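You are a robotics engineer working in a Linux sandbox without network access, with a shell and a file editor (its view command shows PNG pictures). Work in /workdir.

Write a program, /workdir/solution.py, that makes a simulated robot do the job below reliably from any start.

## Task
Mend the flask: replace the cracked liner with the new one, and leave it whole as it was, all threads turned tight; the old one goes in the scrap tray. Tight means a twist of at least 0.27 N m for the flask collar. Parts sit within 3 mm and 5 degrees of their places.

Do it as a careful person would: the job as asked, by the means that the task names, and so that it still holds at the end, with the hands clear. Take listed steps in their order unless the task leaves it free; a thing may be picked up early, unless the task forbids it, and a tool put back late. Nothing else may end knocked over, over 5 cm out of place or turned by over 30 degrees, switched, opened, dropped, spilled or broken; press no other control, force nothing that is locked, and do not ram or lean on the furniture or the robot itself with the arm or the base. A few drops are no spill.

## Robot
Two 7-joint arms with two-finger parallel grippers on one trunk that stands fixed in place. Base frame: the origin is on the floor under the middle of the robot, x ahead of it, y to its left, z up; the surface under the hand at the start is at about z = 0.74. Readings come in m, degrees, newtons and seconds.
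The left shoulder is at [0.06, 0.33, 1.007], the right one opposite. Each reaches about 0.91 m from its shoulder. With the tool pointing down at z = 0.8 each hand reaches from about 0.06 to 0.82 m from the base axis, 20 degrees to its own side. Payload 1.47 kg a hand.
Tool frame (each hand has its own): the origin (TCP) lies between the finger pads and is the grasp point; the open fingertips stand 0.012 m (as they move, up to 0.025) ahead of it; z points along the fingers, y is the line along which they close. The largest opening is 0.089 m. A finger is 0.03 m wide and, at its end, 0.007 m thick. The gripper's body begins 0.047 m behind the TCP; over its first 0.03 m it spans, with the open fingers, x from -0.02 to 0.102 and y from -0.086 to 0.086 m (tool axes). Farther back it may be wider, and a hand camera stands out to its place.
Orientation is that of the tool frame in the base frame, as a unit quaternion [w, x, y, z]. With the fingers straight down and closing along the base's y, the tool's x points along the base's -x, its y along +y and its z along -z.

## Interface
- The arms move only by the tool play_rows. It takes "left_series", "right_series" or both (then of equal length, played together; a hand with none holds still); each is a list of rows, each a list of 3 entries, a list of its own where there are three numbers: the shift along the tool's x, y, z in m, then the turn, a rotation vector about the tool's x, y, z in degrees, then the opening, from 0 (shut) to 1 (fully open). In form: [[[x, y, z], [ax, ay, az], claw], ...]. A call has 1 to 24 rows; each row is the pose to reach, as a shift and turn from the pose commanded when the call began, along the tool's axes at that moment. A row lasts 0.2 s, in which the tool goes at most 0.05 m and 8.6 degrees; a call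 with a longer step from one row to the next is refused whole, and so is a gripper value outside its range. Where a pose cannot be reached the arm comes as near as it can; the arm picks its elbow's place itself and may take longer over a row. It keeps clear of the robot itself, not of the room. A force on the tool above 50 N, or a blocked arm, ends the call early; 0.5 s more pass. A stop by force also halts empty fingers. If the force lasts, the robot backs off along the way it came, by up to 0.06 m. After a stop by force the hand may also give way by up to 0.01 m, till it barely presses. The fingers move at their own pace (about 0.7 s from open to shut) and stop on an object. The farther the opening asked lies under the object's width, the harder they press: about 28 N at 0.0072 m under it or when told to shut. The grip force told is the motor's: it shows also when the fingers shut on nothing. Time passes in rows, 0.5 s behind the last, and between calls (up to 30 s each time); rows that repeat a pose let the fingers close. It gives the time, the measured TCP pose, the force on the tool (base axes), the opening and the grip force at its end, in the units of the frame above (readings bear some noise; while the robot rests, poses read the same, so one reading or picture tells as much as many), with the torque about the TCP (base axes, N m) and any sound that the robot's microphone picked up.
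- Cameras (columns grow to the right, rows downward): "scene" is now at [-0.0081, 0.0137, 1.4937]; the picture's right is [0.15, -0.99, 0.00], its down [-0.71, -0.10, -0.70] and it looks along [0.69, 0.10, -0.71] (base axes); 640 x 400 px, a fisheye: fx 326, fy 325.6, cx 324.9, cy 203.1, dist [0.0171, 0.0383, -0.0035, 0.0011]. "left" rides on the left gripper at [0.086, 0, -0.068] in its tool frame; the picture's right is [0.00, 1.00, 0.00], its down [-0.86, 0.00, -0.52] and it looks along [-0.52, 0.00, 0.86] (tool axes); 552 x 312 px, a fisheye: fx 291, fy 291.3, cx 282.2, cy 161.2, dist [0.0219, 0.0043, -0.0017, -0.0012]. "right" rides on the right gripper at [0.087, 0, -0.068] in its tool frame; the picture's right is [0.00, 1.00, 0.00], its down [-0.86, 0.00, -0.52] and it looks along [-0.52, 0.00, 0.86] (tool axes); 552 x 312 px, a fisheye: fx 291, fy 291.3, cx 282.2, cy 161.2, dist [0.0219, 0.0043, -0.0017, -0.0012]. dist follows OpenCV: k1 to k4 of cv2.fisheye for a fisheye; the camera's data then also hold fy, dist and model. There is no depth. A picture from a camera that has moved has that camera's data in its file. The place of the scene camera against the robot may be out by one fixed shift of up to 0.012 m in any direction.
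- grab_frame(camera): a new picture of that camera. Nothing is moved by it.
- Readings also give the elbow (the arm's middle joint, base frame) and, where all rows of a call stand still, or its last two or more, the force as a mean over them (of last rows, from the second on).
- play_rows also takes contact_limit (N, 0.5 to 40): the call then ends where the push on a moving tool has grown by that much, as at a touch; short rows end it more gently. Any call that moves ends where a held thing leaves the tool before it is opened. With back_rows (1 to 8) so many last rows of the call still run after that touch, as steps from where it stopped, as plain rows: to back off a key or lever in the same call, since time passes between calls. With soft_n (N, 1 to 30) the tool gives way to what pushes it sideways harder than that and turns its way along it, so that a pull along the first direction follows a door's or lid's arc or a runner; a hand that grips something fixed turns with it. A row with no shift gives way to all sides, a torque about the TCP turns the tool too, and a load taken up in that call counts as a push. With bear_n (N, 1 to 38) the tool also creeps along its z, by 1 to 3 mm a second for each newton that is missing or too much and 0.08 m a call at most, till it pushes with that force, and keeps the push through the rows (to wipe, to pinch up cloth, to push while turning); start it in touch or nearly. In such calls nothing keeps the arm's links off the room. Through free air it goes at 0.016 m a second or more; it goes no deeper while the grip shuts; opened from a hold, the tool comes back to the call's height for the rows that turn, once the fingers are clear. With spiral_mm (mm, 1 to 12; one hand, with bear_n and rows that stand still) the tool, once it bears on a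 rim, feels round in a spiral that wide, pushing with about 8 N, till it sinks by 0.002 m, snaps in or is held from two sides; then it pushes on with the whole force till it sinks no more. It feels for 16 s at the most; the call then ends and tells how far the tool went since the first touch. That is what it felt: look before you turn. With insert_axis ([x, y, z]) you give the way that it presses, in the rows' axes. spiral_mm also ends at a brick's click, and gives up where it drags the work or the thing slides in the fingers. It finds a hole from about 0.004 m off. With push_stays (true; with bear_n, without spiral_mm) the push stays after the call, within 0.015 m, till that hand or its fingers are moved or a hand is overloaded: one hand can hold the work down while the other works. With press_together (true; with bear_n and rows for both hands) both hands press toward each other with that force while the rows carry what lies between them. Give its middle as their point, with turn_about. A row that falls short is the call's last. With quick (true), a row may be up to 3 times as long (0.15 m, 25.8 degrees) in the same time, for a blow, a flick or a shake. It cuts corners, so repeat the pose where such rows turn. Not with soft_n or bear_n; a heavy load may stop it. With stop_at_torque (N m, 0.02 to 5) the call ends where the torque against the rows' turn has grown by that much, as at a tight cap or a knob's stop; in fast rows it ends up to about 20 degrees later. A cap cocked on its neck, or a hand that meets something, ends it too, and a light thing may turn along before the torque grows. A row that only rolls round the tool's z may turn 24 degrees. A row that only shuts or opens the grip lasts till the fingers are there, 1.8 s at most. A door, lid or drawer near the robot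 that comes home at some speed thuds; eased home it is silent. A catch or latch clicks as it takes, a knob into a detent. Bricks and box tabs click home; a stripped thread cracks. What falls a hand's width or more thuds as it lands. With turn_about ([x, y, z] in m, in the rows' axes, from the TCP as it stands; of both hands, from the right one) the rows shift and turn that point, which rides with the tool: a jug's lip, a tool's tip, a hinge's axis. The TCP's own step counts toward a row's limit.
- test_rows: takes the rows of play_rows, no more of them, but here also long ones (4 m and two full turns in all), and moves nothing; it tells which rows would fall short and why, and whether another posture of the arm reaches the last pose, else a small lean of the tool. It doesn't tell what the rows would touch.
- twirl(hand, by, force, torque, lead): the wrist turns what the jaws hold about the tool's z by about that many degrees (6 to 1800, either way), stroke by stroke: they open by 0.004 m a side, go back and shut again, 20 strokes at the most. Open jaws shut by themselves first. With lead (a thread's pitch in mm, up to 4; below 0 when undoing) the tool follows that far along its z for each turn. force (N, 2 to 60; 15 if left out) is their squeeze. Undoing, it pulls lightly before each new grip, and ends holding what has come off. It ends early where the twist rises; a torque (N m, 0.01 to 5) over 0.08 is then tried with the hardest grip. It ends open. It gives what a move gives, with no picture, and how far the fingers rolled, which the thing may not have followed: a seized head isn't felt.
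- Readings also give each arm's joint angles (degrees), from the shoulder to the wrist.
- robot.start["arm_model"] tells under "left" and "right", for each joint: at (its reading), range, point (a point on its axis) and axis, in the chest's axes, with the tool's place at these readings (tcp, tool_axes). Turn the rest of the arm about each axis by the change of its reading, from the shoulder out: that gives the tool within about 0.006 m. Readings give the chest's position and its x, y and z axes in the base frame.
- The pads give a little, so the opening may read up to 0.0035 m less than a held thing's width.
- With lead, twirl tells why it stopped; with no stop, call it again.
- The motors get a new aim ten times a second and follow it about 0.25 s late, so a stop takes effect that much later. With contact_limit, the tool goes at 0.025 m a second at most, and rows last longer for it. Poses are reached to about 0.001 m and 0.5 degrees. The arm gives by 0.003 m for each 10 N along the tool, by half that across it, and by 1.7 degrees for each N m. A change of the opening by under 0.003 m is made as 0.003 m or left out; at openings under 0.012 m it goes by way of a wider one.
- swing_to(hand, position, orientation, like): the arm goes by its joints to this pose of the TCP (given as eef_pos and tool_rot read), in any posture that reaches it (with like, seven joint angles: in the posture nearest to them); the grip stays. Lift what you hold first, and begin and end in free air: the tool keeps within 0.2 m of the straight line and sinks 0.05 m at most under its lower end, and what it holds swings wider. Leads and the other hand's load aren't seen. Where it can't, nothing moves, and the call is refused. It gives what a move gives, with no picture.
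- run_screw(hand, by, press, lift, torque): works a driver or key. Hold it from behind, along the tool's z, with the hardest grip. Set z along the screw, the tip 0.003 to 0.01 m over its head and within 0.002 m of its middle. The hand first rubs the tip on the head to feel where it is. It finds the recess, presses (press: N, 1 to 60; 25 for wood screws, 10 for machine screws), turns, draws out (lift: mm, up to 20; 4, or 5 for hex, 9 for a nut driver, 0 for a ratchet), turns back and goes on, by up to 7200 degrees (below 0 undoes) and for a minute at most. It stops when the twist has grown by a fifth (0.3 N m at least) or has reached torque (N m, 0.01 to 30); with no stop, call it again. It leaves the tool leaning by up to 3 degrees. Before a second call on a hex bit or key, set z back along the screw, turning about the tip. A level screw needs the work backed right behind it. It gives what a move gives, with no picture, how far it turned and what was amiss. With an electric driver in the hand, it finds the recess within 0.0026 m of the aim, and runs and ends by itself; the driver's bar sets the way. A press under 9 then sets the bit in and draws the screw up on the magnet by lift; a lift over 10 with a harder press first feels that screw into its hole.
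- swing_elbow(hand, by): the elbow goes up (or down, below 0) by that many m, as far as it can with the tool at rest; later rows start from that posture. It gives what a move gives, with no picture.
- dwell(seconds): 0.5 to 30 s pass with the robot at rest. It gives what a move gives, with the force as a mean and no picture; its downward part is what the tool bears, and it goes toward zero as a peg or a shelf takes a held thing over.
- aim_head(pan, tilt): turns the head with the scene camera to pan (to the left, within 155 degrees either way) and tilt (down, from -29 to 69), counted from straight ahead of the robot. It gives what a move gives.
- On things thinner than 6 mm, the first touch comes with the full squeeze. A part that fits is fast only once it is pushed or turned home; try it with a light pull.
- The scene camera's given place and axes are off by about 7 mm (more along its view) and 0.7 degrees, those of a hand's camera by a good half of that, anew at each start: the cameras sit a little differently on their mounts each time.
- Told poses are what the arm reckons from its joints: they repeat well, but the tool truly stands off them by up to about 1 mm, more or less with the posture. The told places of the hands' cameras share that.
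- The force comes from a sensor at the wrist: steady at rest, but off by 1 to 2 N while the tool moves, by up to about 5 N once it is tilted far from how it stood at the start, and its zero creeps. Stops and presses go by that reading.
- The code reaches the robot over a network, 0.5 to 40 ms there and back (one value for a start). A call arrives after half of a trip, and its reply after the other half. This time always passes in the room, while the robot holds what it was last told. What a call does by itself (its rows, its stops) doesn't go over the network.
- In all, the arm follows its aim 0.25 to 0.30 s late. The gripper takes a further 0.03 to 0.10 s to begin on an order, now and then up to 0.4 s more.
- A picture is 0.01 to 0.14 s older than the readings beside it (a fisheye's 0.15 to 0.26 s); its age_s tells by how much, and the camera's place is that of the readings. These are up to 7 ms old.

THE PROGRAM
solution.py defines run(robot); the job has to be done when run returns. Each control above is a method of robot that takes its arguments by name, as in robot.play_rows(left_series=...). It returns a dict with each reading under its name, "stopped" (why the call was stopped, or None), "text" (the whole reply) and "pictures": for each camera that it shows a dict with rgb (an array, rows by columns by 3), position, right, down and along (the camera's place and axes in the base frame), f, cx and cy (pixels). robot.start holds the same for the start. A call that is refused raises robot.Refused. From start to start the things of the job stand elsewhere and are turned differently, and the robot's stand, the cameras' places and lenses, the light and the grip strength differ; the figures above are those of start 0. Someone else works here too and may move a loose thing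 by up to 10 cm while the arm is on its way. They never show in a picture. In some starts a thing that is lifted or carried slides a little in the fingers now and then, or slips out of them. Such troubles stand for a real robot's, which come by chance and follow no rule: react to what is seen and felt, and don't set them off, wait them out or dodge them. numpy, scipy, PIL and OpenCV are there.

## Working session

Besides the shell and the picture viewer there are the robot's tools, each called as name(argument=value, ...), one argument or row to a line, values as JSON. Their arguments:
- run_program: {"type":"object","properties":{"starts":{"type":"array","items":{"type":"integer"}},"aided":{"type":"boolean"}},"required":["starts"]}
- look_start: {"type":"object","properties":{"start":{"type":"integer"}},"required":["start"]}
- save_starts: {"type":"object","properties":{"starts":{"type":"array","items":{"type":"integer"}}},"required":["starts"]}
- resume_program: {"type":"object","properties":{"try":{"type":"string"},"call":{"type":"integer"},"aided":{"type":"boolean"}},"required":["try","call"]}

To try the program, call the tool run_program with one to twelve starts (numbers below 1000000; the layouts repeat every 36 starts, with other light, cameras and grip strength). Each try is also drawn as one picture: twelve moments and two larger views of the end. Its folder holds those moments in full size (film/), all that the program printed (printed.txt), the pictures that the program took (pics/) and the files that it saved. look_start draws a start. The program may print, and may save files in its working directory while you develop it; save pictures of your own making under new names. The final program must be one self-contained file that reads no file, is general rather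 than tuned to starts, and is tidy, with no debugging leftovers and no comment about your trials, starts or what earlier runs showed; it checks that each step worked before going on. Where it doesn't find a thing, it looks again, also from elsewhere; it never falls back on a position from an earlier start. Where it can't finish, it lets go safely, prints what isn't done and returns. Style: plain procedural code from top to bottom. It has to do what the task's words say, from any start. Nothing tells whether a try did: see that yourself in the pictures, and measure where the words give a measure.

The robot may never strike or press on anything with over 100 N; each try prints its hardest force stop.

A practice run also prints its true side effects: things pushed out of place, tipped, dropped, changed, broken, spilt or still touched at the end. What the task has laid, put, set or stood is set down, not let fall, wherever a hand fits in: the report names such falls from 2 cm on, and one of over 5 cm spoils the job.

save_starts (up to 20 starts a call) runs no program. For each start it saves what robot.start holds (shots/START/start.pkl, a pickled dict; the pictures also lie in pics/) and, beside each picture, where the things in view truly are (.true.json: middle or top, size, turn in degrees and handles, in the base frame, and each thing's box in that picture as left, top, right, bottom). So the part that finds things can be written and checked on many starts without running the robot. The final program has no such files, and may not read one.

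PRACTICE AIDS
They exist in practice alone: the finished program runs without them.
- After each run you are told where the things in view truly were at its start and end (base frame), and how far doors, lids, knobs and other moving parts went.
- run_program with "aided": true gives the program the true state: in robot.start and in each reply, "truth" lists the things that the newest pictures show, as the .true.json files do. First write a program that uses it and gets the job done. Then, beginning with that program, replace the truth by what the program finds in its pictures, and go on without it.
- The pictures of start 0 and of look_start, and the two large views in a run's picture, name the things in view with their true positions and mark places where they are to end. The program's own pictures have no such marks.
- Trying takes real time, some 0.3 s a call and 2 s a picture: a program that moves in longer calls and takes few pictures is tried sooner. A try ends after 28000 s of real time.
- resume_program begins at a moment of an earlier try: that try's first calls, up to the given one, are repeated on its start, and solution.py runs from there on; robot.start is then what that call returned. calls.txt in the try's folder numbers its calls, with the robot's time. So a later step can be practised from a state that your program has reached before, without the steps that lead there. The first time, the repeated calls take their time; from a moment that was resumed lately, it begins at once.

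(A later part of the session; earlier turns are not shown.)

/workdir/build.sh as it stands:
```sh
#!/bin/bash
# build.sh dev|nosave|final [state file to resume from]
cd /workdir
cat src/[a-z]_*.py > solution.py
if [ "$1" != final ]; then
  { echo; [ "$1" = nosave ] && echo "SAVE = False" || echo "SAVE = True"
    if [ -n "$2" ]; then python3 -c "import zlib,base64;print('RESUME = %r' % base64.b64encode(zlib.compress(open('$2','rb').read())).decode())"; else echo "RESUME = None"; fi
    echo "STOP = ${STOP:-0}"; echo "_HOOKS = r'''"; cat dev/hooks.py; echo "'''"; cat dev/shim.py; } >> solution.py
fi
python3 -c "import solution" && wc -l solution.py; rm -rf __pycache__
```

```bash
cd /workdir; cat src/g_right.py src/h_left.py
```

```text
# ---------------------------------------------------------------- the survey

def fold_away(hand):
    """Swings an arm aside. The right one turns its wrist over only there, far from the things on the table."""
    if hand == 'left':
        return swing('left', np.array([0.22, 0.68, 1.15]), pointing(335), [-65, -20, 0, 110, 0, 90, -90])
    if abs(now.reading['right_joint angles'][4] - SIDE_POSTURE[4]) > 70:
        swing('right', np.array([0.30, -0.55, 1.15]), pointing(137), [-40, -20, 0, 110, 0, 90, -170])
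    return swing('right', np.array([0.62, -0.43, 1.12]), sideways(170, 22), SIDE_POSTURE)


def look_down(x, y):
    """A picture straight down on this point from well above everything."""
    rise_to(1.08)
    p, R = np.array([x - 0.04, y, 1.13]), pointing(0, 31)
    if not swing('left', p, R):
        move('left', p, R)
    return look('left')


def look_over_table():
    """A picture from the head, with both arms out of its way."""
    rise_to(1.08)
    fold_away('left')
    fold_away('right')
    now.reading = now.robot.aim_head(pan=12, tilt=52)
    return look('scene')


def spot_tray(scene, near):
    """Finds the tray in the head's picture, or else in one from the left hand."""
    now.tray = find_tray(scene, near)
    if now.tray.score < 0.3:
        now.tray = find_tray(look_down(0.48, -0.05), near)
    if now.tray.score < 0.3:
        raise Stuck('the scrap tray was not found')


def survey():
    """Finds the flask and its handle, the tray, the bare table and the likeliest place of the new liner."""
    scene = look_over_table()
    views = [look_down(x, y) for x, y in LOOKOUTS[:4]]
    for chosen in ([scene], views):
        now.flask, score = search(chosen, WHOLE, np.array([0.6, 0.05, TABLE]), 0.45)
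        if score > 0.5:
            break
    else:
        raise Stuck('the flask was not found')
    now.handle = handle_bearing([(v, search([v], WHOLE, now.flask, 0.03)[0]) for v in (scene, views[2], views[3])])
    now.places['new liner'] = search(views, ['liner'], np.array([0.64, 0.38, TABLE + 0.001]), 0.28, [now.flask])[0]
    now.bare = bare_table(views[0], np.array([0.42, 0.52, TABLE])) | bare_table(views[3], np.array([0.4, 0.16, TABLE]))
    spot_tray(scene, now.flask)
    park_left()


def park_left():
    rise_to(1.08)
    go_to(np.array([0.40, 0.52, 1.13]), pointing(0, 31))


# ---------------------------------------------------------------- the right hand and the shell

def right_to(z, back, lift=0, **options):
    """Moves the right hand to a height, so far short of the flask's axis."""
    R = sideways(now.side, lift)
    return move('right', at_height(now.flask, z) - back * R[:, 2], R, **options)


def outer_parts():
    return [name for name in WHOLE if name in now.stack]


def spot_flask():
    """A picture from the right hand and the flask's place in it; no place if it is not about where it should be."""
    view = look('right')
    origin, score = search([view], outer_parts(), now.flask, 0.1)
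    return view, origin if score > 0.25 and apart(origin, now.flask) < 0.04 else None


def reach_for_shell():
    """Brings the open right hand down beside the flask, clear of its handle, and learns on the way how its camera
    sits. Tells whether the flask stood where it had been seen."""
    sides = outward(now.flask, 'right') + 180 + np.array(sorted(range(-60, 91, 3), key=abs))
    for now.side in sides[np.abs(wrap(sides - now.handle)) >= 90]:
        if swing('right', at_height(now.flask + 0.11 * heading(now.side), 1.07), sideways(now.side, 22), SIDE_POSTURE):
            break
    else:
        raise Stuck('the right hand does not reach the flask')
    now.mount['right'], sightings = np.zeros(6), []
    for veer, z, roll in ((0, 0.92, 10), (22, 0.91, -45), (0, 0.88, 0)):
        side = now.side + veer
        move('right', at_height(now.flask + 0.105 * heading(side), z), sideways(side) @ turn([0, 0, roll]))
        sightings.append(spot_flask())
        if sightings[-1][1] is None:
            return False
    now.mount['right'], now.flask, score = mounting_error(sightings, outer_parts())
    front = at_height(now.flask + 0.075 * heading(now.side), SIDE_GRIP)
    move('right', front + UP * 0.02, sideways(now.side, -DIP))
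    return score > 0.25 and move('right', front, touch=5, step=0.004) and face_shell()


def face_shell():
    """Looks at the flask from just before it and lines the open right hand up with it. Tells whether it is there."""
    origin = spot_flask()[1]
    if origin is None:
        return False
    now.flask = origin
    return move('right', at_height(now.flask + 0.065 * heading(now.side), SIDE_GRIP))


def hold_shell(dip):
    """Closes the right hand on the shell, which stands between or just before its fingers."""
    release('right', WIDE)
    for _ in range(3):
        at = at_height(now.flask + (0.002 + 0.0006 * dip) * heading(now.side), SIDE_GRIP)
        if move('right', at, sideways(now.side, -dip), touch=3, step=0.004):
            grip('right', 0)
            if abs(width('right') - 0.0794) < 0.003:
                now.held['right'] = SimpleNamespace(thing='flask', width=width('right'))
                return
            grip('right', WIDE)
        move('right', at_height(now.flask + 0.075 * heading(now.side), SIDE_GRIP), sideways(now.side, -DIP), step=0.01)
        if not face_shell():
            break
    raise Stuck('the right hand did not get hold of the shell')


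def carry_flask(to, side, high=False):
    """Carries the flask just above the table and sets it down, with the right hand on this side of it."""
    hand = at_height(to + 0.006 * heading(side), SIDE_GRIP)
    for _ in range(4):
        hold_shell(DIP)
        lift = UP * (0.045 if high or from_tray(np.linspace(now.flask, to, 20)).min() < 0.06 else 0.018)
        try:
            shift_by('right', lift, step=0.01)
            if not move('right', hand + lift, sideways(side, -DIP), step=0.02):
                raise Stuck('the flask could not be carried')
            if move('right', hand - UP * 0.012, step=0.002, touch=3):
                raise Stuck('the flask found no table under it')
        except Astray:
            move('right', at_height(now.aim['right'][0], SIDE_GRIP), step=0.002, touch=5)
        finally:
            p, R = tool('right')
            turned = wrap(bearing(-R[:, 2]) - now.side)
            now.side, now.handle = now.side + turned, now.handle + turned
            now.flask = at_height(p - 0.006 * heading(now.side), TABLE)
        release('right', WIDE)
        if apart(now.flask, to) < 0.01 and abs(wrap(now.side - side)) < 5:
            return
    raise Stuck('the flask keeps slipping')


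def withdraw_right():
    """Opens the right hand and takes it back from the flask and up."""
    release('right', WIDE)
    if apart(now.aim['right'][0], now.flask) < 0.07:
        move('right', at_height(now.flask + 0.075 * heading(now.side), now.aim['right'][0][2] + 0.003), step=0.01)
    back = now.flask + 0.11 * heading(now.side)
    move('right', at_height(back, max(now.aim['right'][0][2], 0.90)), step=0.02)
    move('right', at_height(back, 1.07), sideways(now.side, 22))
    fold_away('right')


def set_up_flask():
    for _ in range(3):
        if reach_for_shell():
            break
        withdraw_right()
        survey()
    else:
        raise Stuck('the right hand did not get to the flask')
    now.home, now.home_side = now.flask, now.side
    spot = work_spot()
    carry_flask(spot, outward(spot, 'right') + 180)
    hold_shell(0)


def calibrate_left():
    """Learns how the left camera sits, and the flask's exact place, by circling over the flask."""
    for _ in range(2):
        now.mount['left'], sightings = np.zeros(6), []
        for roll, z in ((150, 1.02), (60, 1.02), (-30, 1.02), (-120, 1.02), (-120, 1.10), (60, 1.10)):
            go_to(at_height(now.flask, z), pointing(outward(now.flask) + roll))
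            view = look('left')
            sightings.append((view, search([view], WHOLE, now.flask, 0.02)[0]))
        now.mount['left'], origin, score = mounting_error(sightings, WHOLE)
        if score > 0.45 and apart(origin, now.flask) < 0.012:
            now.flask = origin
            return
    raise Stuck('the left camera does not show the flask where it stands')


def put_flask_back():
    park_left()
    carry_flask(now.home, now.home_side)
    withdraw_right()
    scene = look_over_table()
    if search([scene], WHOLE, now.flask, 0.03)[1] < 0.5:
        if search([look_down(*now.flask[:2] - [0.15, 0])], WHOLE, now.flask, 0.03)[1] < 0.4:
            raise Stuck('the flask does not stand whole in its place')


# ---------------------------------------------------------------- the left hand and the loose parts

def hand_pose(thing, origin):
    """The left hand's orientation for taking or standing a thing here."""
    if part_of(thing) == 'liner':
        return pointing(outward(origin), LEAN)
    return pointing(now.side if apart(origin, now.flask) < 0.02 else hand_bearing(thing, origin)[0])


def note_held(thing, origin, axis):
    """Notes a thing's pose in the left hand, whose fingers have centred it or, of the seal, its wall."""
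    p, R = tool('left')
    beside = 0.0214 - width('left') / 2 if ways(thing).beside else 0
    middle = (origin + axis * mid_height(thing) - p) @ R * [1, 0, 1] + [0, beside, 0]
    axis = unit(axis @ R * [1, 0, 1])
    now.held['left'] = SimpleNamespace(thing=thing, width=width('left'), origin=middle - axis * mid_height(thing),
                                       axis=axis)
    now.places.pop(thing, None)
    now.stack = [t for t in now.stack if t != thing]


def held_origin():
    p, R = tool('left')
    return p + R @ now.held['left'].origin


def take(thing, origin, axis, at, R, size):
    """Lowers the left hand to a point where a thing is so wide, grips it and lifts it clear."""
    way = ways(thing)
    gape = way.gape + size - way.width
    above = at + 0.05 * (axis if axis[2] > 0.8 else UP)
    grip('left', gape)
    go_to(above, R)
    move('left', at, touch=3, step=0.004)
    if np.linalg.norm(now.aim['left'][0] - at) < 0.004:
        grip('left', 0)
    if abs(width('left') - size) > 0.0045 or now.opening['left']:
        grip('left', gape)
        move('left', above, step=0.01)
        raise Astray('the %s could not be gripped' % thing)
    note_held(thing, origin, axis)
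    on_flask = apart(at, now.flask) < 0.025
    if on_flask and thing == 'collar':
        unscrew()
    shift_by('left', UP * 0.012, step=0.002)
    shift_by('left', UP * (way.entry if on_flask else 0.01), step=0.008)


def take_standing(thing, origin):
    way, R = ways(thing), hand_pose(thing, origin)
    take(thing, origin, UP, origin + UP * way.grip + way.beside * R[:, 1], R, way.width)


def unscrew():
    for _ in range(3):
        now.reading = now.robot.twirl(hand='left', by=-1500, force=25, lead=-3)
        now.aim['left'] = tool('left')
        if 'come off' in now.reading['text']:
            return
    release('left', ways('collar').gape)
    raise Stuck('the collar did not come off')


def set_down(spot, R):
    """Lowers what the left hand holds onto a spot, by touch, and lets go. Gives where its middle then is."""
    held = now.held['left']
    middle = R @ (held.origin + held.axis * mid_height(held.thing))
    p = at_height(spot - middle, spot[2] - (left_hull() @ R.T)[:, 2].min())
    go_to(p + UP * 0.03, R)
    for _ in range(2):
        if move('left', p - UP * 0.012, step=0.002, touch=2):
            raise Stuck('the %s found nothing to stand on' % held.thing)
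        if now.aim['left'][0][2] < p[2] + 0.005:
            break
    if now.aim['left'][0][2] > p[2] + 0.02:
        raise Stuck('something is in the way of the %s' % held.thing)
    release('left', ways(held.thing).gape + held.width - ways(held.thing).width)
    return p + middle


def stand(spot):
    """Stands what the left hand holds on a spot and looks whether it stays there."""
    held = now.held['left']
    origin = spot - UP * extent(held.thing)[1]
    R = hand_pose(held.thing, origin)
    set_down(spot, swivel(R @ held.axis, UP) @ R)
    now.places[held.thing] = origin
    if held.thing == 'seal':
        # The ring may cling to the finger inside it. Pushed down and toward its middle, the finger comes free.
        shift_by('left', 0.003 * R[:, 1] - UP * 0.007, step=0.001, touch=20)
    move('left', at_height(now.aim['left'][0], origin[2] + ways(held.thing).grip + 0.06), step=0.012)
    if not see_standing(held.thing, 0.01) > ways(held.thing).sure:
        raise Astray('the %s did not stay standing' % held.thing)


def see_standing(thing, radius):
    """Looks for a thing that should stand within radius of its noted place, notes the new one and gives the match."""
    others = [origin for t, origin in now.places.items() if t != thing] + [now.flask] * (radius > 0.05)
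    now.places[thing], score = search([look('left')], [part_of(thing)], now.places[thing], radius,
                                      [p for p in others if apart(p, now.places[thing]) > 0.07])
    return score


def locate(thing):
    """Finds a standing thing from well above it and again from close by, till both looks agree."""
    way = ways(thing)
    grip('left', max(way.gape, 0.06))
    for _ in range(3):
        R = hand_pose(thing, now.places[thing])
        go_to(now.places[thing] + UP * (way.grip + 0.06) - 0.1 * R[:, 2], R)
        if see_standing(thing, 0.13) < 0.35:
            break
        origin = now.places[thing]
        if not is_handy(thing, origin):
            break
        go_to(origin + UP * (way.grip + 0.06), hand_pose(thing, origin))
        if see_standing(thing, 0.01) > way.sure and apart(now.places[thing], origin) < 0.012:
            return
    raise Astray('the %s does not stand where it should' % thing)


def is_handy(thing, origin):
    """Whether the left hand has the room and the reach to take a thing that stands here."""
    R = hand_pose(thing, origin)
    at = origin + UP * ways(thing).grip + ways(thing).beside * R[:, 1]
    return (room_around(at + hand_hull(ways(thing).gape) @ R.T, obstacles(thing)) > 0.003
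            and posture('left', at + UP * 0.06, R) is not None)


def fetch(thing):
    locate(thing)
    take_standing(thing, now.places[thing])


def see_top(names):
    """The origin of these topmost parts of the flask, seen by the left hand from above."""
    top = now.flask + UP * extent(names[-1])[2]
    grip('left', 0.07)
    go_to(top + UP * 0.055, pointing(now.side))
    return look_at_top(names)


def look_at_top(names):
    view = look('left')
    view.floor = TABLE + extent(names[-1])[2] - 0.02
    return search([view], names, now.flask, 0.005)[0]


def see_held():
    """Measures how the part sits in the left hand. A slide, and more so a tilt, has to show clearly to be believed."""
    held = now.held['left']
    names, height = [part_of(held.thing)], ways(held.thing).grip - 0.015
    view = look('left')
    p, R = view.tool
    level = frame(held.axis, np.array([1.0, 0, 0]))

    def pose(x):
        axis = turn([0, x[3], 0]) @ held.axis
        return p + R @ (held.origin + level @ x[:3] + height * (held.axis - axis)), R @ axis

    def scored(start, spread, doubt):
        x = start + fit(lambda d: [(view, names, *pose(start + d))], spread, (5, 3, 2))
        return match(view, outline(names, *pose(x), view.eye))[0] - doubt, x

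    shifts = np.mgrid[-8:9, :1, -15:6].reshape(3, -1).T * 0.0012
    guesses = [scored(np.zeros(4), [0.003, 0.001, 1e-5, 0.01], 0)]
    for tilt in (0, -16, -8, 8, 16):
        shape = outline(names, *pose(np.array([0, 0, 0, tilt])), view.eye)
        start = np.array([*shifts[match(view, shape, shifts @ (R @ level).T, 1.5).argmax()], tilt])
        guesses.append(scored(start, [0.004, 0.001, 0.004, 3 if tilt else 0.01], 0.22 if tilt else 0.07))
    origin, axis = pose(max(guesses, key=lambda g: g[0])[1])
    held.origin, held.axis = (origin - p) @ R, axis @ R


def press_top(thing, origin):
    """Presses on a part's top with the fingertips. Tells whether it is then at its proper height."""
    way = ways(thing)
    top = at_height(origin, TABLE + extent(thing)[2] + finger_reach(way.span))
    rise_to(top[2] + 0.03, step=0.01)
    move('left', top + UP * 0.03, pointing(now.side))
    grip('left', way.span)
    if not move('left', top - UP * 0.007, step=0.002, touch=3):
        now.reading = now.robot.play_rows(left_series=[[[0, 0, 0], [0, 0, 0], way.span / WIDE]] * 8, bear_n=way.push)
        now.aim['left'] = tool('left')[0], now.aim['left'][1]
    proud = tool('left')[0][2] - top[2]
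    rise_to(top[2] + 0.03, step=0.01)
    return -0.0045 < proud < 0.002
```

```bash
cd /workdir; cat src/i_recover.py src/j_job.py; cat dev/shim.py
```

```text
# ---------------------------------------------------------------- things that have gone astray

def close_looks(top):
    """Three pictures, all round, from close above this highest point that a thing may have."""
    short = max(apart(top, SHOULDER['left']) - 0.66, 0)
    p = top + UP * (0.075 + short / 2) - short * heading(outward(top))
    views = []
    for roll in (-120, 0, 120):
        R = frame(top - UP * 0.05 - p, heading(outward(top) + roll))
        go_to(at_height(p, max(p[2], clear_height(p, R))), R)
        views.append(look('left'))
    return views


def seek(thing, near):
    """Looks for a thing on the flask and from ever farther round near. Gives its pose, or None."""
    radius, foot, top = extent(thing)
    grip('left', WIDE)
    if apart(near, now.flask) < 0.06:
        views = close_looks(now.flask + UP * (top + 0.03))
        for view in views:
            view.floor = TABLE + extent('shell')[2] + 0.002
        found = search_freely(views, thing, [(now.flask + UP * z, UP) for z in np.arange(0, 0.03, 0.004)], 0.005)
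        if found.score > 0.5:
            return found
    empty = []
    for x, y in [near[:2]] + sorted(LOOKOUTS, key=lambda spot: apart(spot, near)):
        view = without(look_down(x, y), obstacles())
        for _ in range(2):
            rough = search_freely([view], thing, resting_poses(thing, [min(x, 0.72), y, TRAY_FLOOR]), 0.2, empty)
            if rough.score < 0.35:
                break
            spot = at_height(rough.middle, TRAY_FLOOR)
            empty.append(spot)
            if apart(spot, SHOULDER['left']) > 0.9:
                continue
            views = [without(v, obstacles()) for v in close_looks(spot + UP * (max(top - foot, 2 * radius) + 0.01))]
            found = search_freely(views, thing, resting_poses(thing, spot), 0.02)
            if found.score > ways(thing).sure and found.weight > 0:
                return found
    return None


def possible_grips(thing, found):
    """Grips (point, orientation, width) on a thing: from its top if it stands or leans a little, else by a waist."""
    way, (radii, heights), axis = ways(thing), profile(thing), found.axis
    ground = found.origin[2] + lowest(thing, axis)
    grips = []
    leans = [LEAN] if part_of(thing) == 'liner' else [0] if thing == 'seal' else [0, LEAN]
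    for roll in range(-180, 180, 20) if axis[2] > 0.8 else ():
        for R in [swivel(UP, axis) @ pointing(outward(found.middle) + roll, lean) for lean in leans]:
            grips.append((found.origin + axis * way.grip + way.beside * R[:, 1], R, way.width))
    bearings = [bearing(axis)] if abs(axis[2]) < 0.97 else outward(found.middle) + np.arange(-135, 136, 45)
    for waist in way.waists if apart(found.middle, now.flask) > 0.04 else ():
        size = 2 * np.interp(waist, heights, radii)
        for R in [pointing(degrees, lean) for degrees in bearings for lean in (-25, -10, 10, 30, 50)]:
            at = found.origin + axis * waist - 0.01 * R[:, 2]
            grips.append((at_height(at, max(at[2], ground + 0.002 - (hand_hull(size) @ R.T)[:, 2].min())), R, size))
    return grips


def lean_to_stand(axis):
    """The lean of the hand at which a thing stands upright whose axis in the tool frame is this one."""
    return (np.degrees(np.arctan2(axis[0], -axis[2])) + 20) % 360 - 20


def best_grip(thing, found):
    """Of the grips with room and within reach, the one that brings a thing nearest to upright; or None."""
    rated = []
    for at, R, size in possible_grips(thing, found):
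        hull = at + hand_hull(min(ways(thing).gape + size - ways(thing).width, WIDE)) @ R.T
        body = (hull[12:] - found.origin) @ frame(found.axis, np.array([0.9, 0.3, 0.2]))
        room = room_around(hull, obstacles()) if apart(found.middle, now.flask) > 0.04 else 0.02
        if room > 0.003 and not within(thing, body, 0.004).any():
            rated.append((lean_to_stand(found.axis @ R) - 1000 * min(room, 0.02), at, R, size))
    for _, at, R, size in sorted(rated, key=lambda r: r[0]):
        if posture('left', at, R) is not None:
            return at, R, size
    return None


def set_right(thing, found, at, R, size):
    """Takes a thing and sets it down on a clear spot: upright, or lying if the hand cannot lean that far."""
    grip('left', WIDE)
    rise_to(1.03)
    swing('left', at_height(at, max(at[2] + 0.1, 1.03)), R, posture('left', at, R))
    take(thing, found.origin, found.axis, at, R, size)
    needed, most = lean_to_stand(now.held['left'].axis), ways(thing).lean
    lean = min(needed if needed < most + 30 else needed - 90 + ways(thing).lies[0], most)
    if needed < LEAN + 5:
        spot = parking_spot(thing)
        stand(spot)
        return spot
    spot = parking_spot(thing, lean)
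    R = pointing(outward(spot), lean)
    set_down(spot, R)
    shift_by('left', -0.05 * R[:, 2], step=0.01)
    return spot


def push_over(found):
    """Tips over the seal where it stands on its edge, away from the flask."""
    along = unit(found.axis * [1, 1, 0])
    along *= np.sign(along @ (found.middle - now.flask))
    start = found.middle + UP * (0.012 + finger_reach(0)) - 0.03 * along
    grip('left', 0)
    go_to(start + UP * 0.03, pointing(hand_bearing('seal', start - UP * ways('seal').grip)[0]))
    move('left', start, step=0.004, touch=3)
    shift_by('left', 0.035 * along, step=0.004, touch=5)


def strip_finger():
    """Feels whether the seal hangs on a finger, and if so rubs it off on the table. Tells whether it did hang there."""
    grip('left', 0)
    if width('left') < 0.004:
        return False
    note_held('seal', tool('left')[0] - UP * ways('seal').grip, UP)
    try:
        stand(parking_spot('seal'))
    except Astray:
        pass
    now.places.pop('seal', None)
    return True


def regain_shell():
    """Has the right hand hold the shell again, if it had left it."""
    if not now.held['right']:
        park_left()
        if not reach_for_shell():
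            raise Stuck('the flask is not where it was left')
        hold_shell(0)


def make_room(point):
    """Carries the flask away from a point that the left hand has to get at."""
    regain_shell()
    spot = work_spot(point)
    carry_flask(spot, outward(spot, 'right') + 180, high=True)
    hold_shell(0)


def put_right(thing, found, may_move_flask):
    """Takes one step toward having a thing stand where the hand can take it. Gives where it should then be."""
    origin = found.middle - UP * mid_height(thing)
    away = apart(origin, now.flask)
    if away > 0.04 and found.axis[2] > 0.985 and is_handy(thing, origin):
        now.places[thing] = origin
    elif thing == 'seal' and away < 0.006:
        go_to(now.flask + UP * 0.25, pointing(now.side))
        if press_top(thing, origin):
            now.stack.append(thing)
    elif thing == 'seal' and found.axis[2] < 0.8 and away > 0.1:
        push_over(found)
    elif chosen := best_grip(thing, found):
        return set_right(thing, found, *chosen)
    elif now.held['right'] and away > 0.1 and (origin - now.flask) @ heading(now.side) > 0:
        withdraw_right()
    elif may_move_flask and away < 0.18:
        make_room(origin)
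    else:
        raise Stuck('the hand cannot get at the %s' % thing)
    return origin


def recover(thing):
    """Finds a thing that has gone astray and stands it on the table. A seal round the neck is pressed back instead."""
    near, holding = now.places.pop(thing, now.aim['left'][0]), bool(now.held['right'])
    now.stack = [t for t in now.stack if t != thing]
    grip('left', max(width('left'), ways(thing).gape))
    rise_to(1.05, step=0.02)
    for _ in range(10):
        if thing == 'seal' and strip_finger():
            near = now.aim['left'][0]
        elif found := seek(thing, near):
            try:
                near = put_right(thing, found, holding)
            except Astray:
                near = now.places.pop(thing, now.aim['left'][0])
        elif now.held['right']:
            withdraw_right()
            near = now.flask + 0.1 * heading(now.side)
        else:
            raise Stuck('the %s was not found' % thing)
        if thing in now.places or thing in now.stack:
            return regain_shell() if holding else None
    raise Stuck('the %s could not be stood up' % thing)


# ---------------------------------------------------------------- taking the flask apart

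def check_spare():
    try:
        locate('new liner')
    except Astray:
        recover('new liner')


def take_off(thing):
    """Takes the topmost part off the flask and stands it on the table."""
    for _ in range(7):
        try:
            if thing == 'seal':
                take_seal()
            else:
                take_standing(thing, see_top([part_of(thing)]))
            stand(parking_spot(thing))
        except Astray:
            recover(thing)
        if thing in now.places:
            return
    raise Stuck('the %s did not come off' % thing)


def take_seal():
    """The seal squashes in a grip once it is off the neck, so it has to leave the neck held by its wall. The right
    hand slides it up round a left finger that stands on the neck and holds the liner down."""
    way, R = ways('seal'), pointing(now.side + 90)
    grip('left', 0.06)
    go_to(now.flask + UP * (way.grip + 0.085), R)
    unloaded = load()
    release('right', WIDE)
    right_to(SIDE_GRIP, 0.075)
    right_to(TABLE + 0.173, 0.075, 15)
    grip('right', 0.065)
    if right_to(TABLE + 0.173, 0.012, 15, touch=2, step=0.004):
        grip('right', 0.0395)
    if 0.0405 < width('right') < 0.047:
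        move('left', now.flask + UP * (way.grip + 0.06) + way.beside * R[:, 1])
        at = look_at_top(['liner']) + UP * (way.grip + way.rest) + way.beside * R[:, 1]
        grip('left', way.gape)
        move('left', at + UP * 0.008, step=0.01)
        move('left', at - UP * 0.006, step=0.001, touch=2)
        shift_by('right', UP * 0.005, step=0.001)
        shift_by('right', UP * 0.016, step=0.002, touch=5)
        grip('left', 0)
    grip('right', 0.065)
    right_to(now.aim['right'][0][2], 0.075, 15)
    grip('right', WIDE)
    right_to(SIDE_GRIP, 0.075)
    hold_shell(0)
    if abs(width('left') - way.width) < 0.003:
        note_held('seal', tool('left')[0] - UP * way.grip, UP)
        shift_by('left', UP * 0.012, step=0.002)
        if load() < unloaded + 1.3:
            return
        shift_by('left', -UP * 0.012, step=0.001, touch=4)
    release('left', way.gape)
    raise Astray('the seal did not come free')


# ---------------------------------------------------------------- building it up

def put_on(thing):
    for _ in range(7):
        try:
            insert(thing)
        except Astray:
            recover(thing)
        if thing in now.stack:
            return
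    raise Stuck('the %s did not go into its place' % thing)


def insert(thing):
    """Fetches a part, lowers it into its place in the flask and makes it fast. If it won't go in, stands it aside."""
    way = ways(thing)
    target, anchor = see_top(way.guide), tool('right')[0]
    fetch(thing)
    held, R = now.held['left'], hand_pose(thing, now.flask)
    go_to(target + UP * (way.entry + 0.025) - R @ held.origin, R)
    for tries in (1, 16, 16):
        see_held()
        target, anchor = at_height(target + tool('right')[0] - anchor, TABLE), tool('right')[0]
        R = swivel(R @ held.axis, UP) @ R
        move('left', target + UP * (way.entry + 0.004) - R @ held.origin, R, step=0.005)
        if lower_in(thing, tries):
            break
        shift_by('left', UP * (way.entry + 0.025 + TABLE - held_origin()[2]), step=0.005)
    else:
        return stand(parking_spot(thing))
    release('left', way.gape)
    if thing == 'collar':
        screw_tight()
    if not press_top(thing, target):
        raise Astray('the %s does not sit in its place' % thing)
    now.stack.append(thing)


def lower_in(thing, tries):
    """Lowers the lined-up part. Where it meets a rim, it is lifted and tried again a little aside, in ever wider
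    circles. Tells whether it went down to its rest."""
    way = ways(thing)
    middle, level, count = None, 1.0, 0
    for _ in range(tries):
        if middle is not None:
            count += 1
            shift_by('left', UP * 0.004, step=0.004)
            aside = middle + 0.8 * way.play * np.sqrt(count) * heading(137.5 * count)
            if not move('left', at_height(aside, now.aim['left'][0][2]), step=0.002, touch=5):
                return False
        shift_by('left', UP * (TABLE + way.rest - 0.005 - held_origin()[2]), step=0.003 if middle is None else 0.002,
                 touch=3)
        proud = held_origin()[2] - TABLE - way.rest
        if proud < 0.002:
            return True
        if proud < level - 0.0012:
            middle, level, count = now.aim['left'][0], proud, 0
    return False


def screw_tight():
    way = ways('collar')
    move('left', at_height(now.aim['left'][0], TABLE + way.grip + way.rest), step=0.004, touch=3)
    for _ in range(4):
        now.reading = now.robot.twirl(hand='left', by=1500, force=25, lead=3, torque=0.42)
        now.aim['left'] = tool('left')
        if 'torque asked' in now.reading['text'] and stands_twist():
            return
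    raise Astray('the collar did not get tight')


def stands_twist():
    """Tries the collar with a slow turn in the hardest grip. Tells whether it stands more than the twist asked for."""
    grip('left', 0)
    rows = [[[0, 0, 0], [0, 0, 0.4 * k], 0] for k in range(1, 25)]
    now.reading = now.robot.play_rows(left_series=rows, stop_at_torque=0.36)
    tight = 'torque grew' in (now.reading['stopped'] or '')
    grip('left', ways('collar').gape)
    now.aim['left'] = tool('left')
    return tight


# ---------------------------------------------------------------- clearing up

def scrap_old_liner():
    """Stands the old liner in the tray, as near to its middle as the hand reaches."""
    for _ in range(5):
        spot_tray(look_over_table(), now.tray.middle)
        if from_tray(now.places['old liner']) < -0.03:
            return
        offsets = np.linspace(-0.07, 0.07, 15)
        spots = at_height(now.tray.middle, TRAY_FLOOR) + offsets[:, None] * heading(now.tray.bearing)
        reach = np.linalg.norm((spots - SHOULDER['left'])[:, :2], axis=1)
        before_flask = np.array([min(now.flask[0] - 0.16, 0.45), now.flask[1], 1.0])
        try:
            fetch('old liner')
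            go_to(before_flask, pointing(outward(before_flask), LEAN))
            stand(spots[(np.abs(offsets) + 10 * np.maximum(reach - 0.72, 0)).argmin()])
        except Astray:
            recover('old liner')
    raise Stuck('the old liner did not stay in the tray')


def let_go():
    """Sets down what the hands hold and takes them away."""
    if now.held['left']:
        try:
            spot = parking_spot(now.held['left'].thing)
            set_down(spot, hand_pose(now.held['left'].thing, spot))
        except (Stuck, Astray, now.robot.Refused) as trouble:
            print('The left hand could not set down what it held: %s.' % trouble)
            now.held['left'] = None
    rise_to(1.08, step=0.02)
    fold_away('left')
    if now.flask is not None and apart(tool('right')[0], now.flask) < 0.15:
        now.held['right'] = None
        move('right', at_height(now.aim['right'][0], SIDE_GRIP), step=0.002, touch=3)
        withdraw_right()


def run(robot):
    hands = ('left', 'right')
    now.robot, now.reading = robot, robot.start
    now.aim = {hand: tool(hand) for hand in hands}
    now.opening = {hand: WIDE for hand in hands}
    now.held = {hand: None for hand in hands}
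    now.mount = {hand: np.zeros(6) for hand in hands}
    now.flask, now.places = None, {}
    now.stack = ['shell', 'old liner', 'seal', 'collar', 'stopper', 'cup']

    steps = [('find the things', survey), ('take hold of the flask', set_up_flask),
             ('measure the flask', calibrate_left), ('look at the new liner', check_spare)]
    steps += [('take off the ' + t, take_off, t) for t in ('cup', 'stopper', 'collar', 'seal', 'old liner')]
    steps += [('fit the ' + t, put_on, t) for t in ('new liner', 'seal', 'collar', 'stopper', 'cup')]
    steps += [('put the flask back', put_flask_back), ('scrap the old liner', scrap_old_liner)]
    for i, (_, step, *arguments) in enumerate(steps):
        try:
            step(*arguments)
        except (Stuck, Astray, robot.Refused) as trouble:
            print('Stopped: %s. Not done: %s.' % (trouble, ', '.join(s[0] for s in steps[i:])))
            let_go()
            return
    print('The flask is mended and the old liner is in the scrap tray.')


# ================= DEV SHIM (not part of the final program)
import pickle as _pk, inspect as _ins, traceback as _tb
np.set_printoptions(precision=4, suppress=True, linewidth=200)
_D = SimpleNamespace(n=0, truth={}, log=[], calls=0)
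_TN = {'shell': 'flask shell', 'collar': 'flask collar', 'cup': 'flask cup', 'stopper': 'stopper', 'seal': 'neck seal', 'old liner': 'cracked liner', 'new liner': 'new liner', 'liner': 'cracked liner'}
def _log(*a):
    _D.log.append('%5.0f #%d ' % (now.reading['t'] if hasattr(now, 'reading') else 0, _D.calls) + ' '.join(str(x) for x in a))
def _true(key):
    t = _D.truth.get(_TN[key])
    if t is None or 'centre' not in t: return None
    pr = np.array(PARTS[key.split()[-1]]['profile']); c = np.array(t['centre'], float)
    if key == 'shell': c = c + 0.022 * heading(t['yaw'])
    return at_height(c, (t['centre'][2] + sum(t['foot_top_z'])) / 3 - (pr[0, 1] + pr[-1, 1]) / 2000)
def _err(key, p, axis=UP):
    t = _true(key); pr = np.array(PARTS[key.split()[-1]]['profile']); mid = (pr[0, 1] + pr[-1, 1]) / 2000
    return 'no truth' if t is None else 'err %s tilt %s' % (np.round((p + mid * (axis - UP) - t) * 1000, 1), _D.truth[_TN[key]].get('tilt'))
class _End(BaseException): pass
class _Robot:
    def __init__(s, r): s.r = r; s.start = {**RESUME['start'], **r.start} if RESUME else r.start; s.Refused = r.Refused
    def __getattr__(s, k):
        f = getattr(s.r, k)
        def g(**kw):
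            who = [x.function for x in _ins.stack(0)[1:6] if not x.function.startswith('_') and x.function != 'w']
            try: r = f(**kw)
            except s.r.Refused as e:
                _log('REFUSED', k, who, str(e)[:200], kw.get('position')); raise
            _D.calls += 1
            if k == 'grab_frame':
                _D.truth = {}
                for t in r.get('truth') or []: _D.truth.setdefault(t['name'], {}).update(t)
                _D.n += 1; pic = r['pictures'][kw['camera']]
                st = {a: getattr(now, a, None) for a in ('flask', 'stack', 'places', 'side', 'handle', 'mount')}
                st['held'] = vars(now.held['left']) if now.held['left'] else None
                if SAVE: _pk.dump(dict(pic=pic, r={a: v for a, v in now.reading.items() if a not in ('pictures', 'truth')}, truth=r.get('truth'), cam=kw['camera'], who=who, state=st), open('v%03d.pkl' % _D.n, 'wb'))
            else:
                x = [l for l in r['text'].split('\n') if not l.startswith(('t:', 'left', 'right', 'chest', 'head pan', 'truth', 'hardest', 'stops so'))]
                x = [l.replace('the force on the tool changed by as much as was asked', 'TOUCH').replace('; the call ended there', '').replace("; the commanded pose now lies on the row's line, as far along as the tool got", '')[:260] for l in x if l]
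                if x and x[0].endswith('TOUCH') and len(x) == 1: _log('   touch', who[1:3], r['left_eef_pos' if 'left' in x[0] else 'right_eef_pos'])
                elif x: _log('  ', k, who[:3], x, 'L', r['left_eef_pos'], 'w', r['left_gripper_width'], 'R', r['right_eef_pos'])
            return r
        return g
def _wrap(name, after):
    f = globals()[name]
    def w(*a, **k):
        r = f(*a, **k)
        try: after(r, *a, **k)
        except Exception as e: _log('HOOK', name, repr(e))
        return r
    globals()[name] = w
def _before(name):
    f = globals()[name]
    def w(*a, **k):
        _log('==', name, *[np.round(x, 3) if isinstance(x, np.ndarray) else x for x in a]); return f(*a, **k)
    globals()[name] = w
def _stage(name):
    f = globals()[name]
    def w(*a, **k):
        if _D.depth: return f(*a, **k)
        _D.stage += 1
        if RESUME and _D.stage < RESUME['stage']: return
        if RESUME and _D.stage == RESUME['stage']:
            vars(now).update(RESUME['now']); _D.calls = RESUME['calls']; now.robot.start = RESUME['start']; _D.n = RESUME['n']
        if STOP and _D.stage >= STOP: raise _End()
        st = {a: v for a, v in vars(now).items() if a not in ('robot', 'reading')}
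        _pk.dump(dict(now=st, stage=_D.stage, calls=_D.calls, n=_D.n, start={a: v for a, v in now.robot.start.items() if a not in ('pictures', 'truth')}), open('state_%d.pkl' % _D.calls, 'wb'))
        _D.depth += 1
        try: return f(*a, **k)
        finally: _D.depth -= 1
    globals()[name] = w
_D.depth = _D.stage = 0
if RESUME:
    import zlib as _z, base64 as _b
    RESUME = _pk.loads(_z.decompress(_b.b64decode(RESUME)))
exec(_HOOKS)
_run = run
def run(robot):
    try: _run(_Robot(robot))
    except _End: pass
    except Exception: _log(_tb.format_exc()); print(_tb.format_exc()[-200:])
    open('log.txt', 'w').write('\n'.join(_D.log) + '\n')
```

```bash
cd /workdir; cp tmp/hooks_base.py dev/hooks.py; ./build.sh dev; cat tmp/stat.py; cat tmp/lg.sh; cat dev/exp_drop.py; df -h . | tail -1; du -sh runs
```

```text
1755 solution.py
import re, glob, sys, numpy as np
nums = lambda s: [float(x) for x in re.findall(r'-?\d+\.?\d*(?:e-?\d+)?', s)]
SURE = dict(cup=.8, stopper=.8, collar=.6, seal=.75, liner=.5, shell=.4)
for d in sorted(glob.glob('/workdir/runs/%s_start*' % sys.argv[1]), key=lambda s: int(s.split('start')[1])):
    out = []; stage = ''; pecks = 0
    try: L = open(d + '/log.txt').read().split('\n')
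    except OSError: print(d, 'no log'); continue
    for l in L:
        if '== ' in l and 'stand' not in l and 'carry' not in l: stage = l.split('== ')[1][:22].replace('take_off', 'off').replace('put_on', 'on')
        if "touch ['shift_by', 'lower_in']" in l: pecks += 1
        if ' held v' in l:
            m = re.search(r'held (v\d+) (.*) moved \[(.*?)\] tilt (\S+) (?:err \[(.*?)\] tilt (\S+))?', l)
            x = nums(m[3]); e = nums(m[5]) if m[5] else None
            bad = e and max(map(abs, e)) > 2.5
            if max(map(abs, x)) > 4 or float(m[4]) > 3 or bad: out.append('%s %s moved%s t%s %s' % (m[1], m[2], x, m[4], 'ERR%s t%s' % (e, m[6]) if bad else ''))
        elif ' search v' in l:
            s = float(re.search(r'score (\S+)', l)[1]); m = re.search(r'err \[(.*?)\]', l); w = l.split(); e = max(map(abs, nums(m[1])[:2])) if m else 0
            if w[-1] == 'see_standing' and float(w[6]) < 0.05: odd = s < SURE[w[4]] or e > 3
            elif w[-1] == 'look_at_top': odd = s < 0.45 or e > 2
            else: odd = s < 0.35 or e > 25
            if odd: out.append('%s %s %s s%.2f e%s' % (w[-1][:8], w[3], w[4], s, nums(m[1])[:2] if m else ''))
        elif ' lower_in ' in l:
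            if pecks > 1 or 'False' in l: out.append('%s %s x%d' % (stage, 'in' if 'True' in l else 'NOT', pecks))
            pecks = 0
        elif any(k in l for k in ('press_top False', 'REFUSED', 'HOOK', 'swing False', 'Traceback', '!!', 'twist False', 'let_go', 'recovered')): out.append(stage + ': ' + l[6:70].strip())
        elif 'play_rows' in l or 'swing_to' in l:
            if 'stands_twist' not in l and "['press_top'" not in l: out.append(stage + ': ' + re.sub(r"['\[\]]", '', l[6:]).replace('play_rows', '').strip()[:100])
    print(d.split('start')[1] + ' t%s:' % [l for l in L if '#' in l[:8]][-1].split()[0], ' | '.join(out)[:int(sys.argv[2]) if len(sys.argv) > 2 else 900])
#!/bin/bash
# lg.sh run [from-pattern] [width]
f=/workdir/runs/$1/log.txt
sed -n "/${2:-.}/,\$p" $f | sed -e "s/play_rows //; s/'//g; s/stopped in row [0-9]* //; s/  */ /g" | cut -c1-${3:-190}

def _flip(thing):
    found = seek(thing, now.aim['left'][0]); way = ways(thing); radii, heights = profile(thing)
    if abs(found.axis[2]) > 0.8: return
    size = 2 * np.interp(way.waists[0], heights, radii); R = pointing(bearing(found.axis) + 180, -20)
    at = found.origin + found.axis * way.waists[0] - 0.01 * R[:, 2]; at[2] = max(at[2], 0.752 - (hand_hull(size) @ R.T)[:, 2].min())
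    rise_to(1.03); swing('left', at_height(at, 1.03), R)
    take(thing, found.origin, found.axis, at, R, size)
    spot = parking_spot(thing, 55); R = pointing(outward(spot), 55); set_down(spot, R); shift_by('left', -0.05 * R[:, 2], step=0.01)
def _exp(_):
    for thing, spot, hdg, lean, z, flip in _PLAN:
        _log('== EXP', thing, spot, hdg, lean, z, flip)
        try:
            fetch(thing)
            spot = parking_spot(thing, 55) if spot is None else np.array([*spot, TABLE])
            go_to(at_height(spot, z), pointing(outward(spot) + hdg, lean)); release('left', WIDE if thing != 'seal' else 0.023); pause()
            if flip: _flip(thing)
            recover(thing)
        except (Stuck, Astray) as e:
            _log('!! FAILED', repr(e))
            if now.held['left']: release('left', WIDE)
            if thing not in now.places: _PLAN[:] = [p if p[0] != thing else ('x',) * 6 for p in _PLAN]
        except KeyError: pass
    raise _End()
put_on = _exp
_stage('put_on')
/dev/vda        252G  4.3G   77G   6% /
2.8G	runs
```

run_program(
  starts=[73,74,75,76,77,78,79,80,81,82,83,87],
  aided=true,
)

```text
start 73: the program ran to its end; ended at 896 s after 486 calls; force stops 0; side effects: none; picture: runs/054_start73/film.png
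truly, at the start (base frame, m): flask shell middle [0.653, 0.039, 0.808], turned -85.0 degrees; new liner middle [0.677, 0.31, 0.838], turned 166.0 degrees; flask cup middle [0.655, 0.017, 0.939], turned -85.0 degrees; flask collar middle [0.655, 0.017, 0.898], turned -85.0 degrees; scrap tray top [0.698, -0.137, 0.744], turned -80.0 degrees
truly, at the end (base frame, m): flask shell middle [0.653, 0.036, 0.808], turned -85.0 degrees; flask cup middle [0.655, 0.014, 0.939], turned -74.0 degrees; flask collar middle [0.655, 0.014, 0.898], turned -27.0 degrees; cracked liner middle [0.613, -0.147, 0.833], turned -79.0 degrees; scrap tray top [0.698, -0.137, 0.744], turned -80.0 degrees; brass frog middle [0.63, -0.43, 0.776], turned -93.0 degrees; soap bar middle [0.49, -0.31, 0.751], turned -97.0 degrees
The flask is mended and the old liner is in the scrap tray.

start 74: the program ran to its end; ended at 936 s after 534 calls; force stops 0; side effects: none; picture: runs/054_start74/film.png
truly, at the start (base frame, m): flask shell middle [0.654, 0.138, 0.808], turned -61.0 degrees; new liner middle [0.608, 0.406, 0.838], turned 52.0 degrees; flask cup middle [0.664, 0.118, 0.939], turned -61.0 degrees; flask collar middle [0.664, 0.118, 0.898], turned -61.0 degrees; scrap tray top [0.667, -0.138, 0.744], turned -75.0 degrees; soap bar middle [0.44, -0.26, 0.751], turned -97.0 degrees
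truly, at the end (base frame, m): flask shell middle [0.657, 0.133, 0.808], turned -67.0 degrees; flask cup middle [0.666, 0.113, 0.939], turned -74.0 degrees; flask collar middle [0.665, 0.113, 0.898], turned -22.0 degrees; cracked liner middle [0.594, -0.158, 0.833], turned -60.0 degrees; scrap tray top [0.667, -0.138, 0.744], turned -75.0 degrees; brass frog middle [0.58, -0.38, 0.776], turned -93.0 degrees; soap bar middle [0.44, -0.26, 0.751], turned -97.0 degrees
The flask is mended and the old liner is in the scrap tray.

start 75: the program ran to its end; ended at 1309 s after 788 calls; force stops 0; side effects: none; picture: runs/054_start75/film.png
truly, at the start (base frame, m): flask shell middle [0.6, 0.036, 0.808], turned -151.0 degrees; new liner middle [0.687, 0.377, 0.838], turned -154.0 degrees; flask cup middle [0.581, 0.026, 0.939], turned -151.0 degrees; flask collar middle [0.581, 0.026, 0.898], turned -151.0 degrees; scrap tray top [0.577, -0.194, 0.744], turned -97.0 degrees; soap bar middle [0.39, -0.31, 0.751], turned -97.0 degrees
truly, at the end (base frame, m): flask shell middle [0.602, 0.036, 0.808], turned -149.0 degrees; flask cup middle [0.583, 0.024, 0.939], turned -150.0 degrees; flask collar middle [0.583, 0.025, 0.898], turned -116.0 degrees; cracked liner middle [0.548, -0.198, 0.833], turned -152.0 degrees; brass frog middle [0.53, -0.43, 0.776], turned -93.0 degrees; scrap tray middle [0.577, -0.194, 0.755], turned -97.0 degrees
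The flask is mended and the old liner is in the scrap tray.

start 76: the program ran to its end; ended at 883 s after 501 calls; force stops 0; side effects: none; picture: runs/054_start76/film.png
truly, at the start (base frame, m): flask shell middle [0.629, 0.249, 0.808], turned -126.0 degrees; new liner middle [0.816, 0.528, 0.838], turned -114.0 degrees; flask cup middle [0.616, 0.232, 0.939], turned -126.0 degrees; flask collar middle [0.616, 0.232, 0.898], turned -126.0 degrees; scrap tray top [0.587, 0.036, 0.744], turned -75.0 degrees
truly, at the end (base frame, m): flask shell middle [0.631, 0.246, 0.808], turned -129.0 degrees; flask cup middle [0.618, 0.229, 0.939], turned -127.0 degrees; flask collar middle [0.618, 0.229, 0.898], turned -72.0 degrees; cracked liner middle [0.576, 0.043, 0.833], turned -117.0 degrees; brass frog middle [0.63, -0.28, 0.776], turned -93.0 degrees
The flask is mended and the old liner is in the scrap tray.

start 77: the program ran to its end; ended at 870 s after 485 calls; force stops 0; side effects: none; picture: runs/054_start77/film.png
truly, at the start (base frame, m): flask shell middle [0.649, 0.17, 0.808], turned -70.0 degrees; new liner middle [0.757, 0.448, 0.838], turned -160.0 degrees; flask cup middle [0.656, 0.149, 0.939], turned -70.0 degrees; flask collar middle [0.656, 0.149, 0.898], turned -70.0 degrees; scrap tray top [0.698, -0.091, 0.744], turned -73.0 degrees; soap bar middle [0.49, -0.21, 0.751], turned -97.0 degrees
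truly, at the end (base frame, m): flask shell middle [0.651, 0.165, 0.808], turned -67.0 degrees; flask cup middle [0.66, 0.145, 0.939], turned -64.0 degrees; flask collar middle [0.66, 0.145, 0.898], turned -16.0 degrees; cracked liner middle [0.634, -0.122, 0.833], turned -64.0 degrees; scrap tray top [0.698, -0.091, 0.744], turned -73.0 degrees; brass frog middle [0.63, -0.33, 0.776], turned -93.0 degrees; soap bar middle [0.49, -0.21, 0.751], turned -97.0 degrees
The flask is mended and the old liner is in the scrap tray.

start 78: the program ran to its end; ended at 959 s after 534 calls; force stops 0; side effects: none; picture: runs/054_start78/film.png
truly, at the start (base frame, m): flask shell middle [0.534, 0.023, 0.808], turned -32.0 degrees; new liner middle [0.669, 0.311, 0.838], turned -155.0 degrees; flask cup middle [0.553, 0.011, 0.939], turned -32.0 degrees; flask collar middle [0.553, 0.011, 0.898], turned -32.0 degrees; scrap tray top [0.568, -0.153, 0.744], turned -77.0 degrees
truly, at the end (base frame, m): flask shell middle [0.535, 0.02, 0.808], turned -32.0 degrees; flask cup middle [0.554, 0.009, 0.939], turned -32.0 degrees; flask collar middle [0.553, 0.009, 0.898], turned 22.0 degrees; cracked liner middle [0.583, -0.164, 0.833], turned -50.0 degrees; scrap tray top [0.568, -0.153, 0.744], turned -77.0 degrees; brass frog middle [0.53, -0.48, 0.776], turned -93.0 degrees; soap bar middle [0.39, -0.36, 0.751], turned -97.0 degrees
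The flask is mended and the old liner is in the scrap tray.

start 79: the program ran to its end; ended at 851 s after 475 calls; force stops 0; side effects: none; picture: runs/054_start79/film.png
truly, at the start (base frame, m): flask shell middle [0.519, 0.125, 0.808], turned -128.0 degrees; new liner middle [0.658, 0.298, 0.838], turned -89.0 degrees; flask cup middle [0.506, 0.108, 0.939], turned -128.0 degrees; flask collar middle [0.506, 0.108, 0.898], turned -128.0 degrees; scrap tray top [0.534, -0.109, 0.744], turned -66.0 degrees
truly, at the end (base frame, m): flask shell middle [0.522, 0.124, 0.808], turned -129.0 degrees; flask cup middle [0.508, 0.106, 0.939], turned -128.0 degrees; flask collar middle [0.509, 0.107, 0.898], turned -71.0 degrees; cracked liner middle [0.548, -0.119, 0.833], turned -128.0 degrees; scrap tray top [0.534, -0.109, 0.744], turned -66.0 degrees; brass frog middle [0.53, -0.43, 0.776], turned -93.0 degrees
The flask is mended and the old liner is in the scrap tray.

start 80: the program ran to its end; ended at 917 s after 536 calls; force stops 0; side effects: none; picture: runs/054_start80/film.png
truly, at the start (base frame, m): flask shell middle [0.638, 0.159, 0.808], turned -120.0 degrees; new liner middle [0.558, 0.418, 0.838], turned -58.0 degrees; flask cup middle [0.627, 0.14, 0.939], turned -120.0 degrees; flask collar middle [0.627, 0.14, 0.898], turned -120.0 degrees; scrap tray top [0.568, -0.064, 0.744], turned -117.0 degrees
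truly, at the end (base frame, m): flask shell middle [0.641, 0.157, 0.808], turned -118.0 degrees; flask cup middle [0.632, 0.138, 0.939], turned -117.0 degrees; flask collar middle [0.631, 0.138, 0.898], turned -73.0 degrees; cracked liner middle [0.573, -0.062, 0.833], turned -111.0 degrees; scrap tray top [0.568, -0.064, 0.744], turned -117.0 degrees; brass frog middle [0.58, -0.38, 0.776], turned -93.0 degrees; soap bar middle [0.44, -0.26, 0.751], turned -97.0 degrees
The flask is mended and the old liner is in the scrap tray.

start 81: the program ran to its end; ended at 917 s after 506 calls; force stops 0; side effects: none; picture: runs/054_start81/film.png
truly, at the start (base frame, m): flask shell middle [0.539, 0.069, 0.808], turned -93.0 degrees; new liner middle [0.5, 0.298, 0.838], turned 6.0 degrees; flask cup middle [0.538, 0.047, 0.939], turned -93.0 degrees; flask collar middle [0.538, 0.047, 0.898], turned -93.0 degrees; scrap tray top [0.501, -0.096, 0.744], turned -82.0 degrees; flask board middle [0.517, 0.365, 0.754], turned -65.0 degrees
truly, at the end (base frame, m): flask shell middle [0.537, 0.063, 0.808], turned -92.0 degrees; flask cup middle [0.536, 0.042, 0.939], turned -92.0 degrees; flask collar middle [0.536, 0.042, 0.898], turned -47.0 degrees; cracked liner middle [0.499, -0.112, 0.833], turned -83.0 degrees; scrap tray top [0.501, -0.096, 0.744], turned -82.0 degrees; brass frog middle [0.53, -0.43, 0.776], turned -93.0 degrees
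The flask is mended and the old liner is in the scrap tray.

start 82: the program ran to its end; ended at 858 s after 475 calls; force stops 0; side effects: none; picture: runs/054_start82/film.png
truly, at the start (base frame, m): flask shell middle [0.627, 0.155, 0.808], turned -126.0 degrees; new liner middle [0.499, 0.483, 0.838], turned 28.0 degrees; flask cup middle [0.614, 0.137, 0.939], turned -126.0 degrees; flask collar middle [0.614, 0.137, 0.898], turned -126.0 degrees; scrap tray top [0.535, -0.019, 0.744], turned -99.0 degrees; soap bar middle [0.39, -0.16, 0.751], turned -97.0 degrees; scrap tray middle [0.535, -0.019, 0.755], turned -99.0 degrees; brass frog middle [0.53, -0.28, 0.776], turned -93.0 degrees
truly, at the end (base frame, m): flask shell middle [0.628, 0.152, 0.808], turned -127.0 degrees; flask cup middle [0.616, 0.134, 0.939], turned -45.0 degrees; flask collar middle [0.615, 0.134, 0.898], turned -75.0 degrees; cracked liner middle [0.529, 0.002, 0.833], turned -123.0 degrees; brass frog middle [0.53, -0.28, 0.776], turned -93.0 degrees; ironing board middle [0.8, -0.7, 0.439], turned 180.0 degrees
The flask is mended and the old liner is in the scrap tray.

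start 83: the program ran to its end; ended at 860 s after 476 calls; force stops 0; side effects: none; picture: runs/054_start83/film.png
truly, at the start (base frame, m): flask shell middle [0.617, 0.12, 0.808], turned -77.0 degrees; new liner middle [0.497, 0.365, 0.838], turned -14.0 degrees; flask cup middle [0.622, 0.098, 0.939], turned -77.0 degrees; flask collar middle [0.622, 0.098, 0.898], turned -77.0 degrees; scrap tray top [0.55, -0.109, 0.744], turned -106.0 degrees; soap bar middle [0.39, -0.26, 0.751], turned -97.0 degrees; scrap tray middle [0.55, -0.109, 0.755], turned -106.0 degrees
truly, at the end (base frame, m): flask shell middle [0.618, 0.117, 0.808], turned -77.0 degrees; flask cup middle [0.623, 0.095, 0.939], turned -77.0 degrees; flask collar middle [0.623, 0.096, 0.898], turned -19.0 degrees; cracked liner middle [0.555, -0.106, 0.833], turned -74.0 degrees; scrap tray top [0.55, -0.109, 0.744], turned -106.0 degrees; brass frog middle [0.53, -0.38, 0.776], turned -93.0 degrees
The flask is mended and the old liner is in the scrap tray.

start 87: the program ran to its end; ended at 1333 s after 724 calls; force stops 0; side effects: none; picture: runs/054_start87/film.png
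truly, at the start (base frame, m): flask shell middle [0.5, 0.05, 0.808], turned -123.0 degrees; new liner middle [0.887, 0.343, 0.772], turned 97.0 degrees; flask cup middle [0.488, 0.032, 0.939], turned -123.0 degrees; flask collar middle [0.488, 0.032, 0.898], turned -123.0 degrees; scrap tray top [0.573, -0.223, 0.744], turned -64.0 degrees
truly, at the end (base frame, m): flask shell middle [0.501, 0.05, 0.808], turned -123.0 degrees; flask cup middle [0.489, 0.032, 0.939], turned -116.0 degrees; flask collar middle [0.489, 0.032, 0.898], turned -76.0 degrees; cracked liner middle [0.695, 0.098, 0.773], turned -111.0 degrees; scrap tray top [0.573, -0.223, 0.744], turned -64.0 degrees; brass frog middle [0.53, -0.48, 0.776], turned -93.0 degrees; scrap tray middle [0.573, -0.223, 0.755], turned -64.0 degrees; soap bar middle [0.39, -0.36, 0.751], turned -97.0 degrees
Stopped: something is in the way of the old liner. Not done: scrap the old liner.
```

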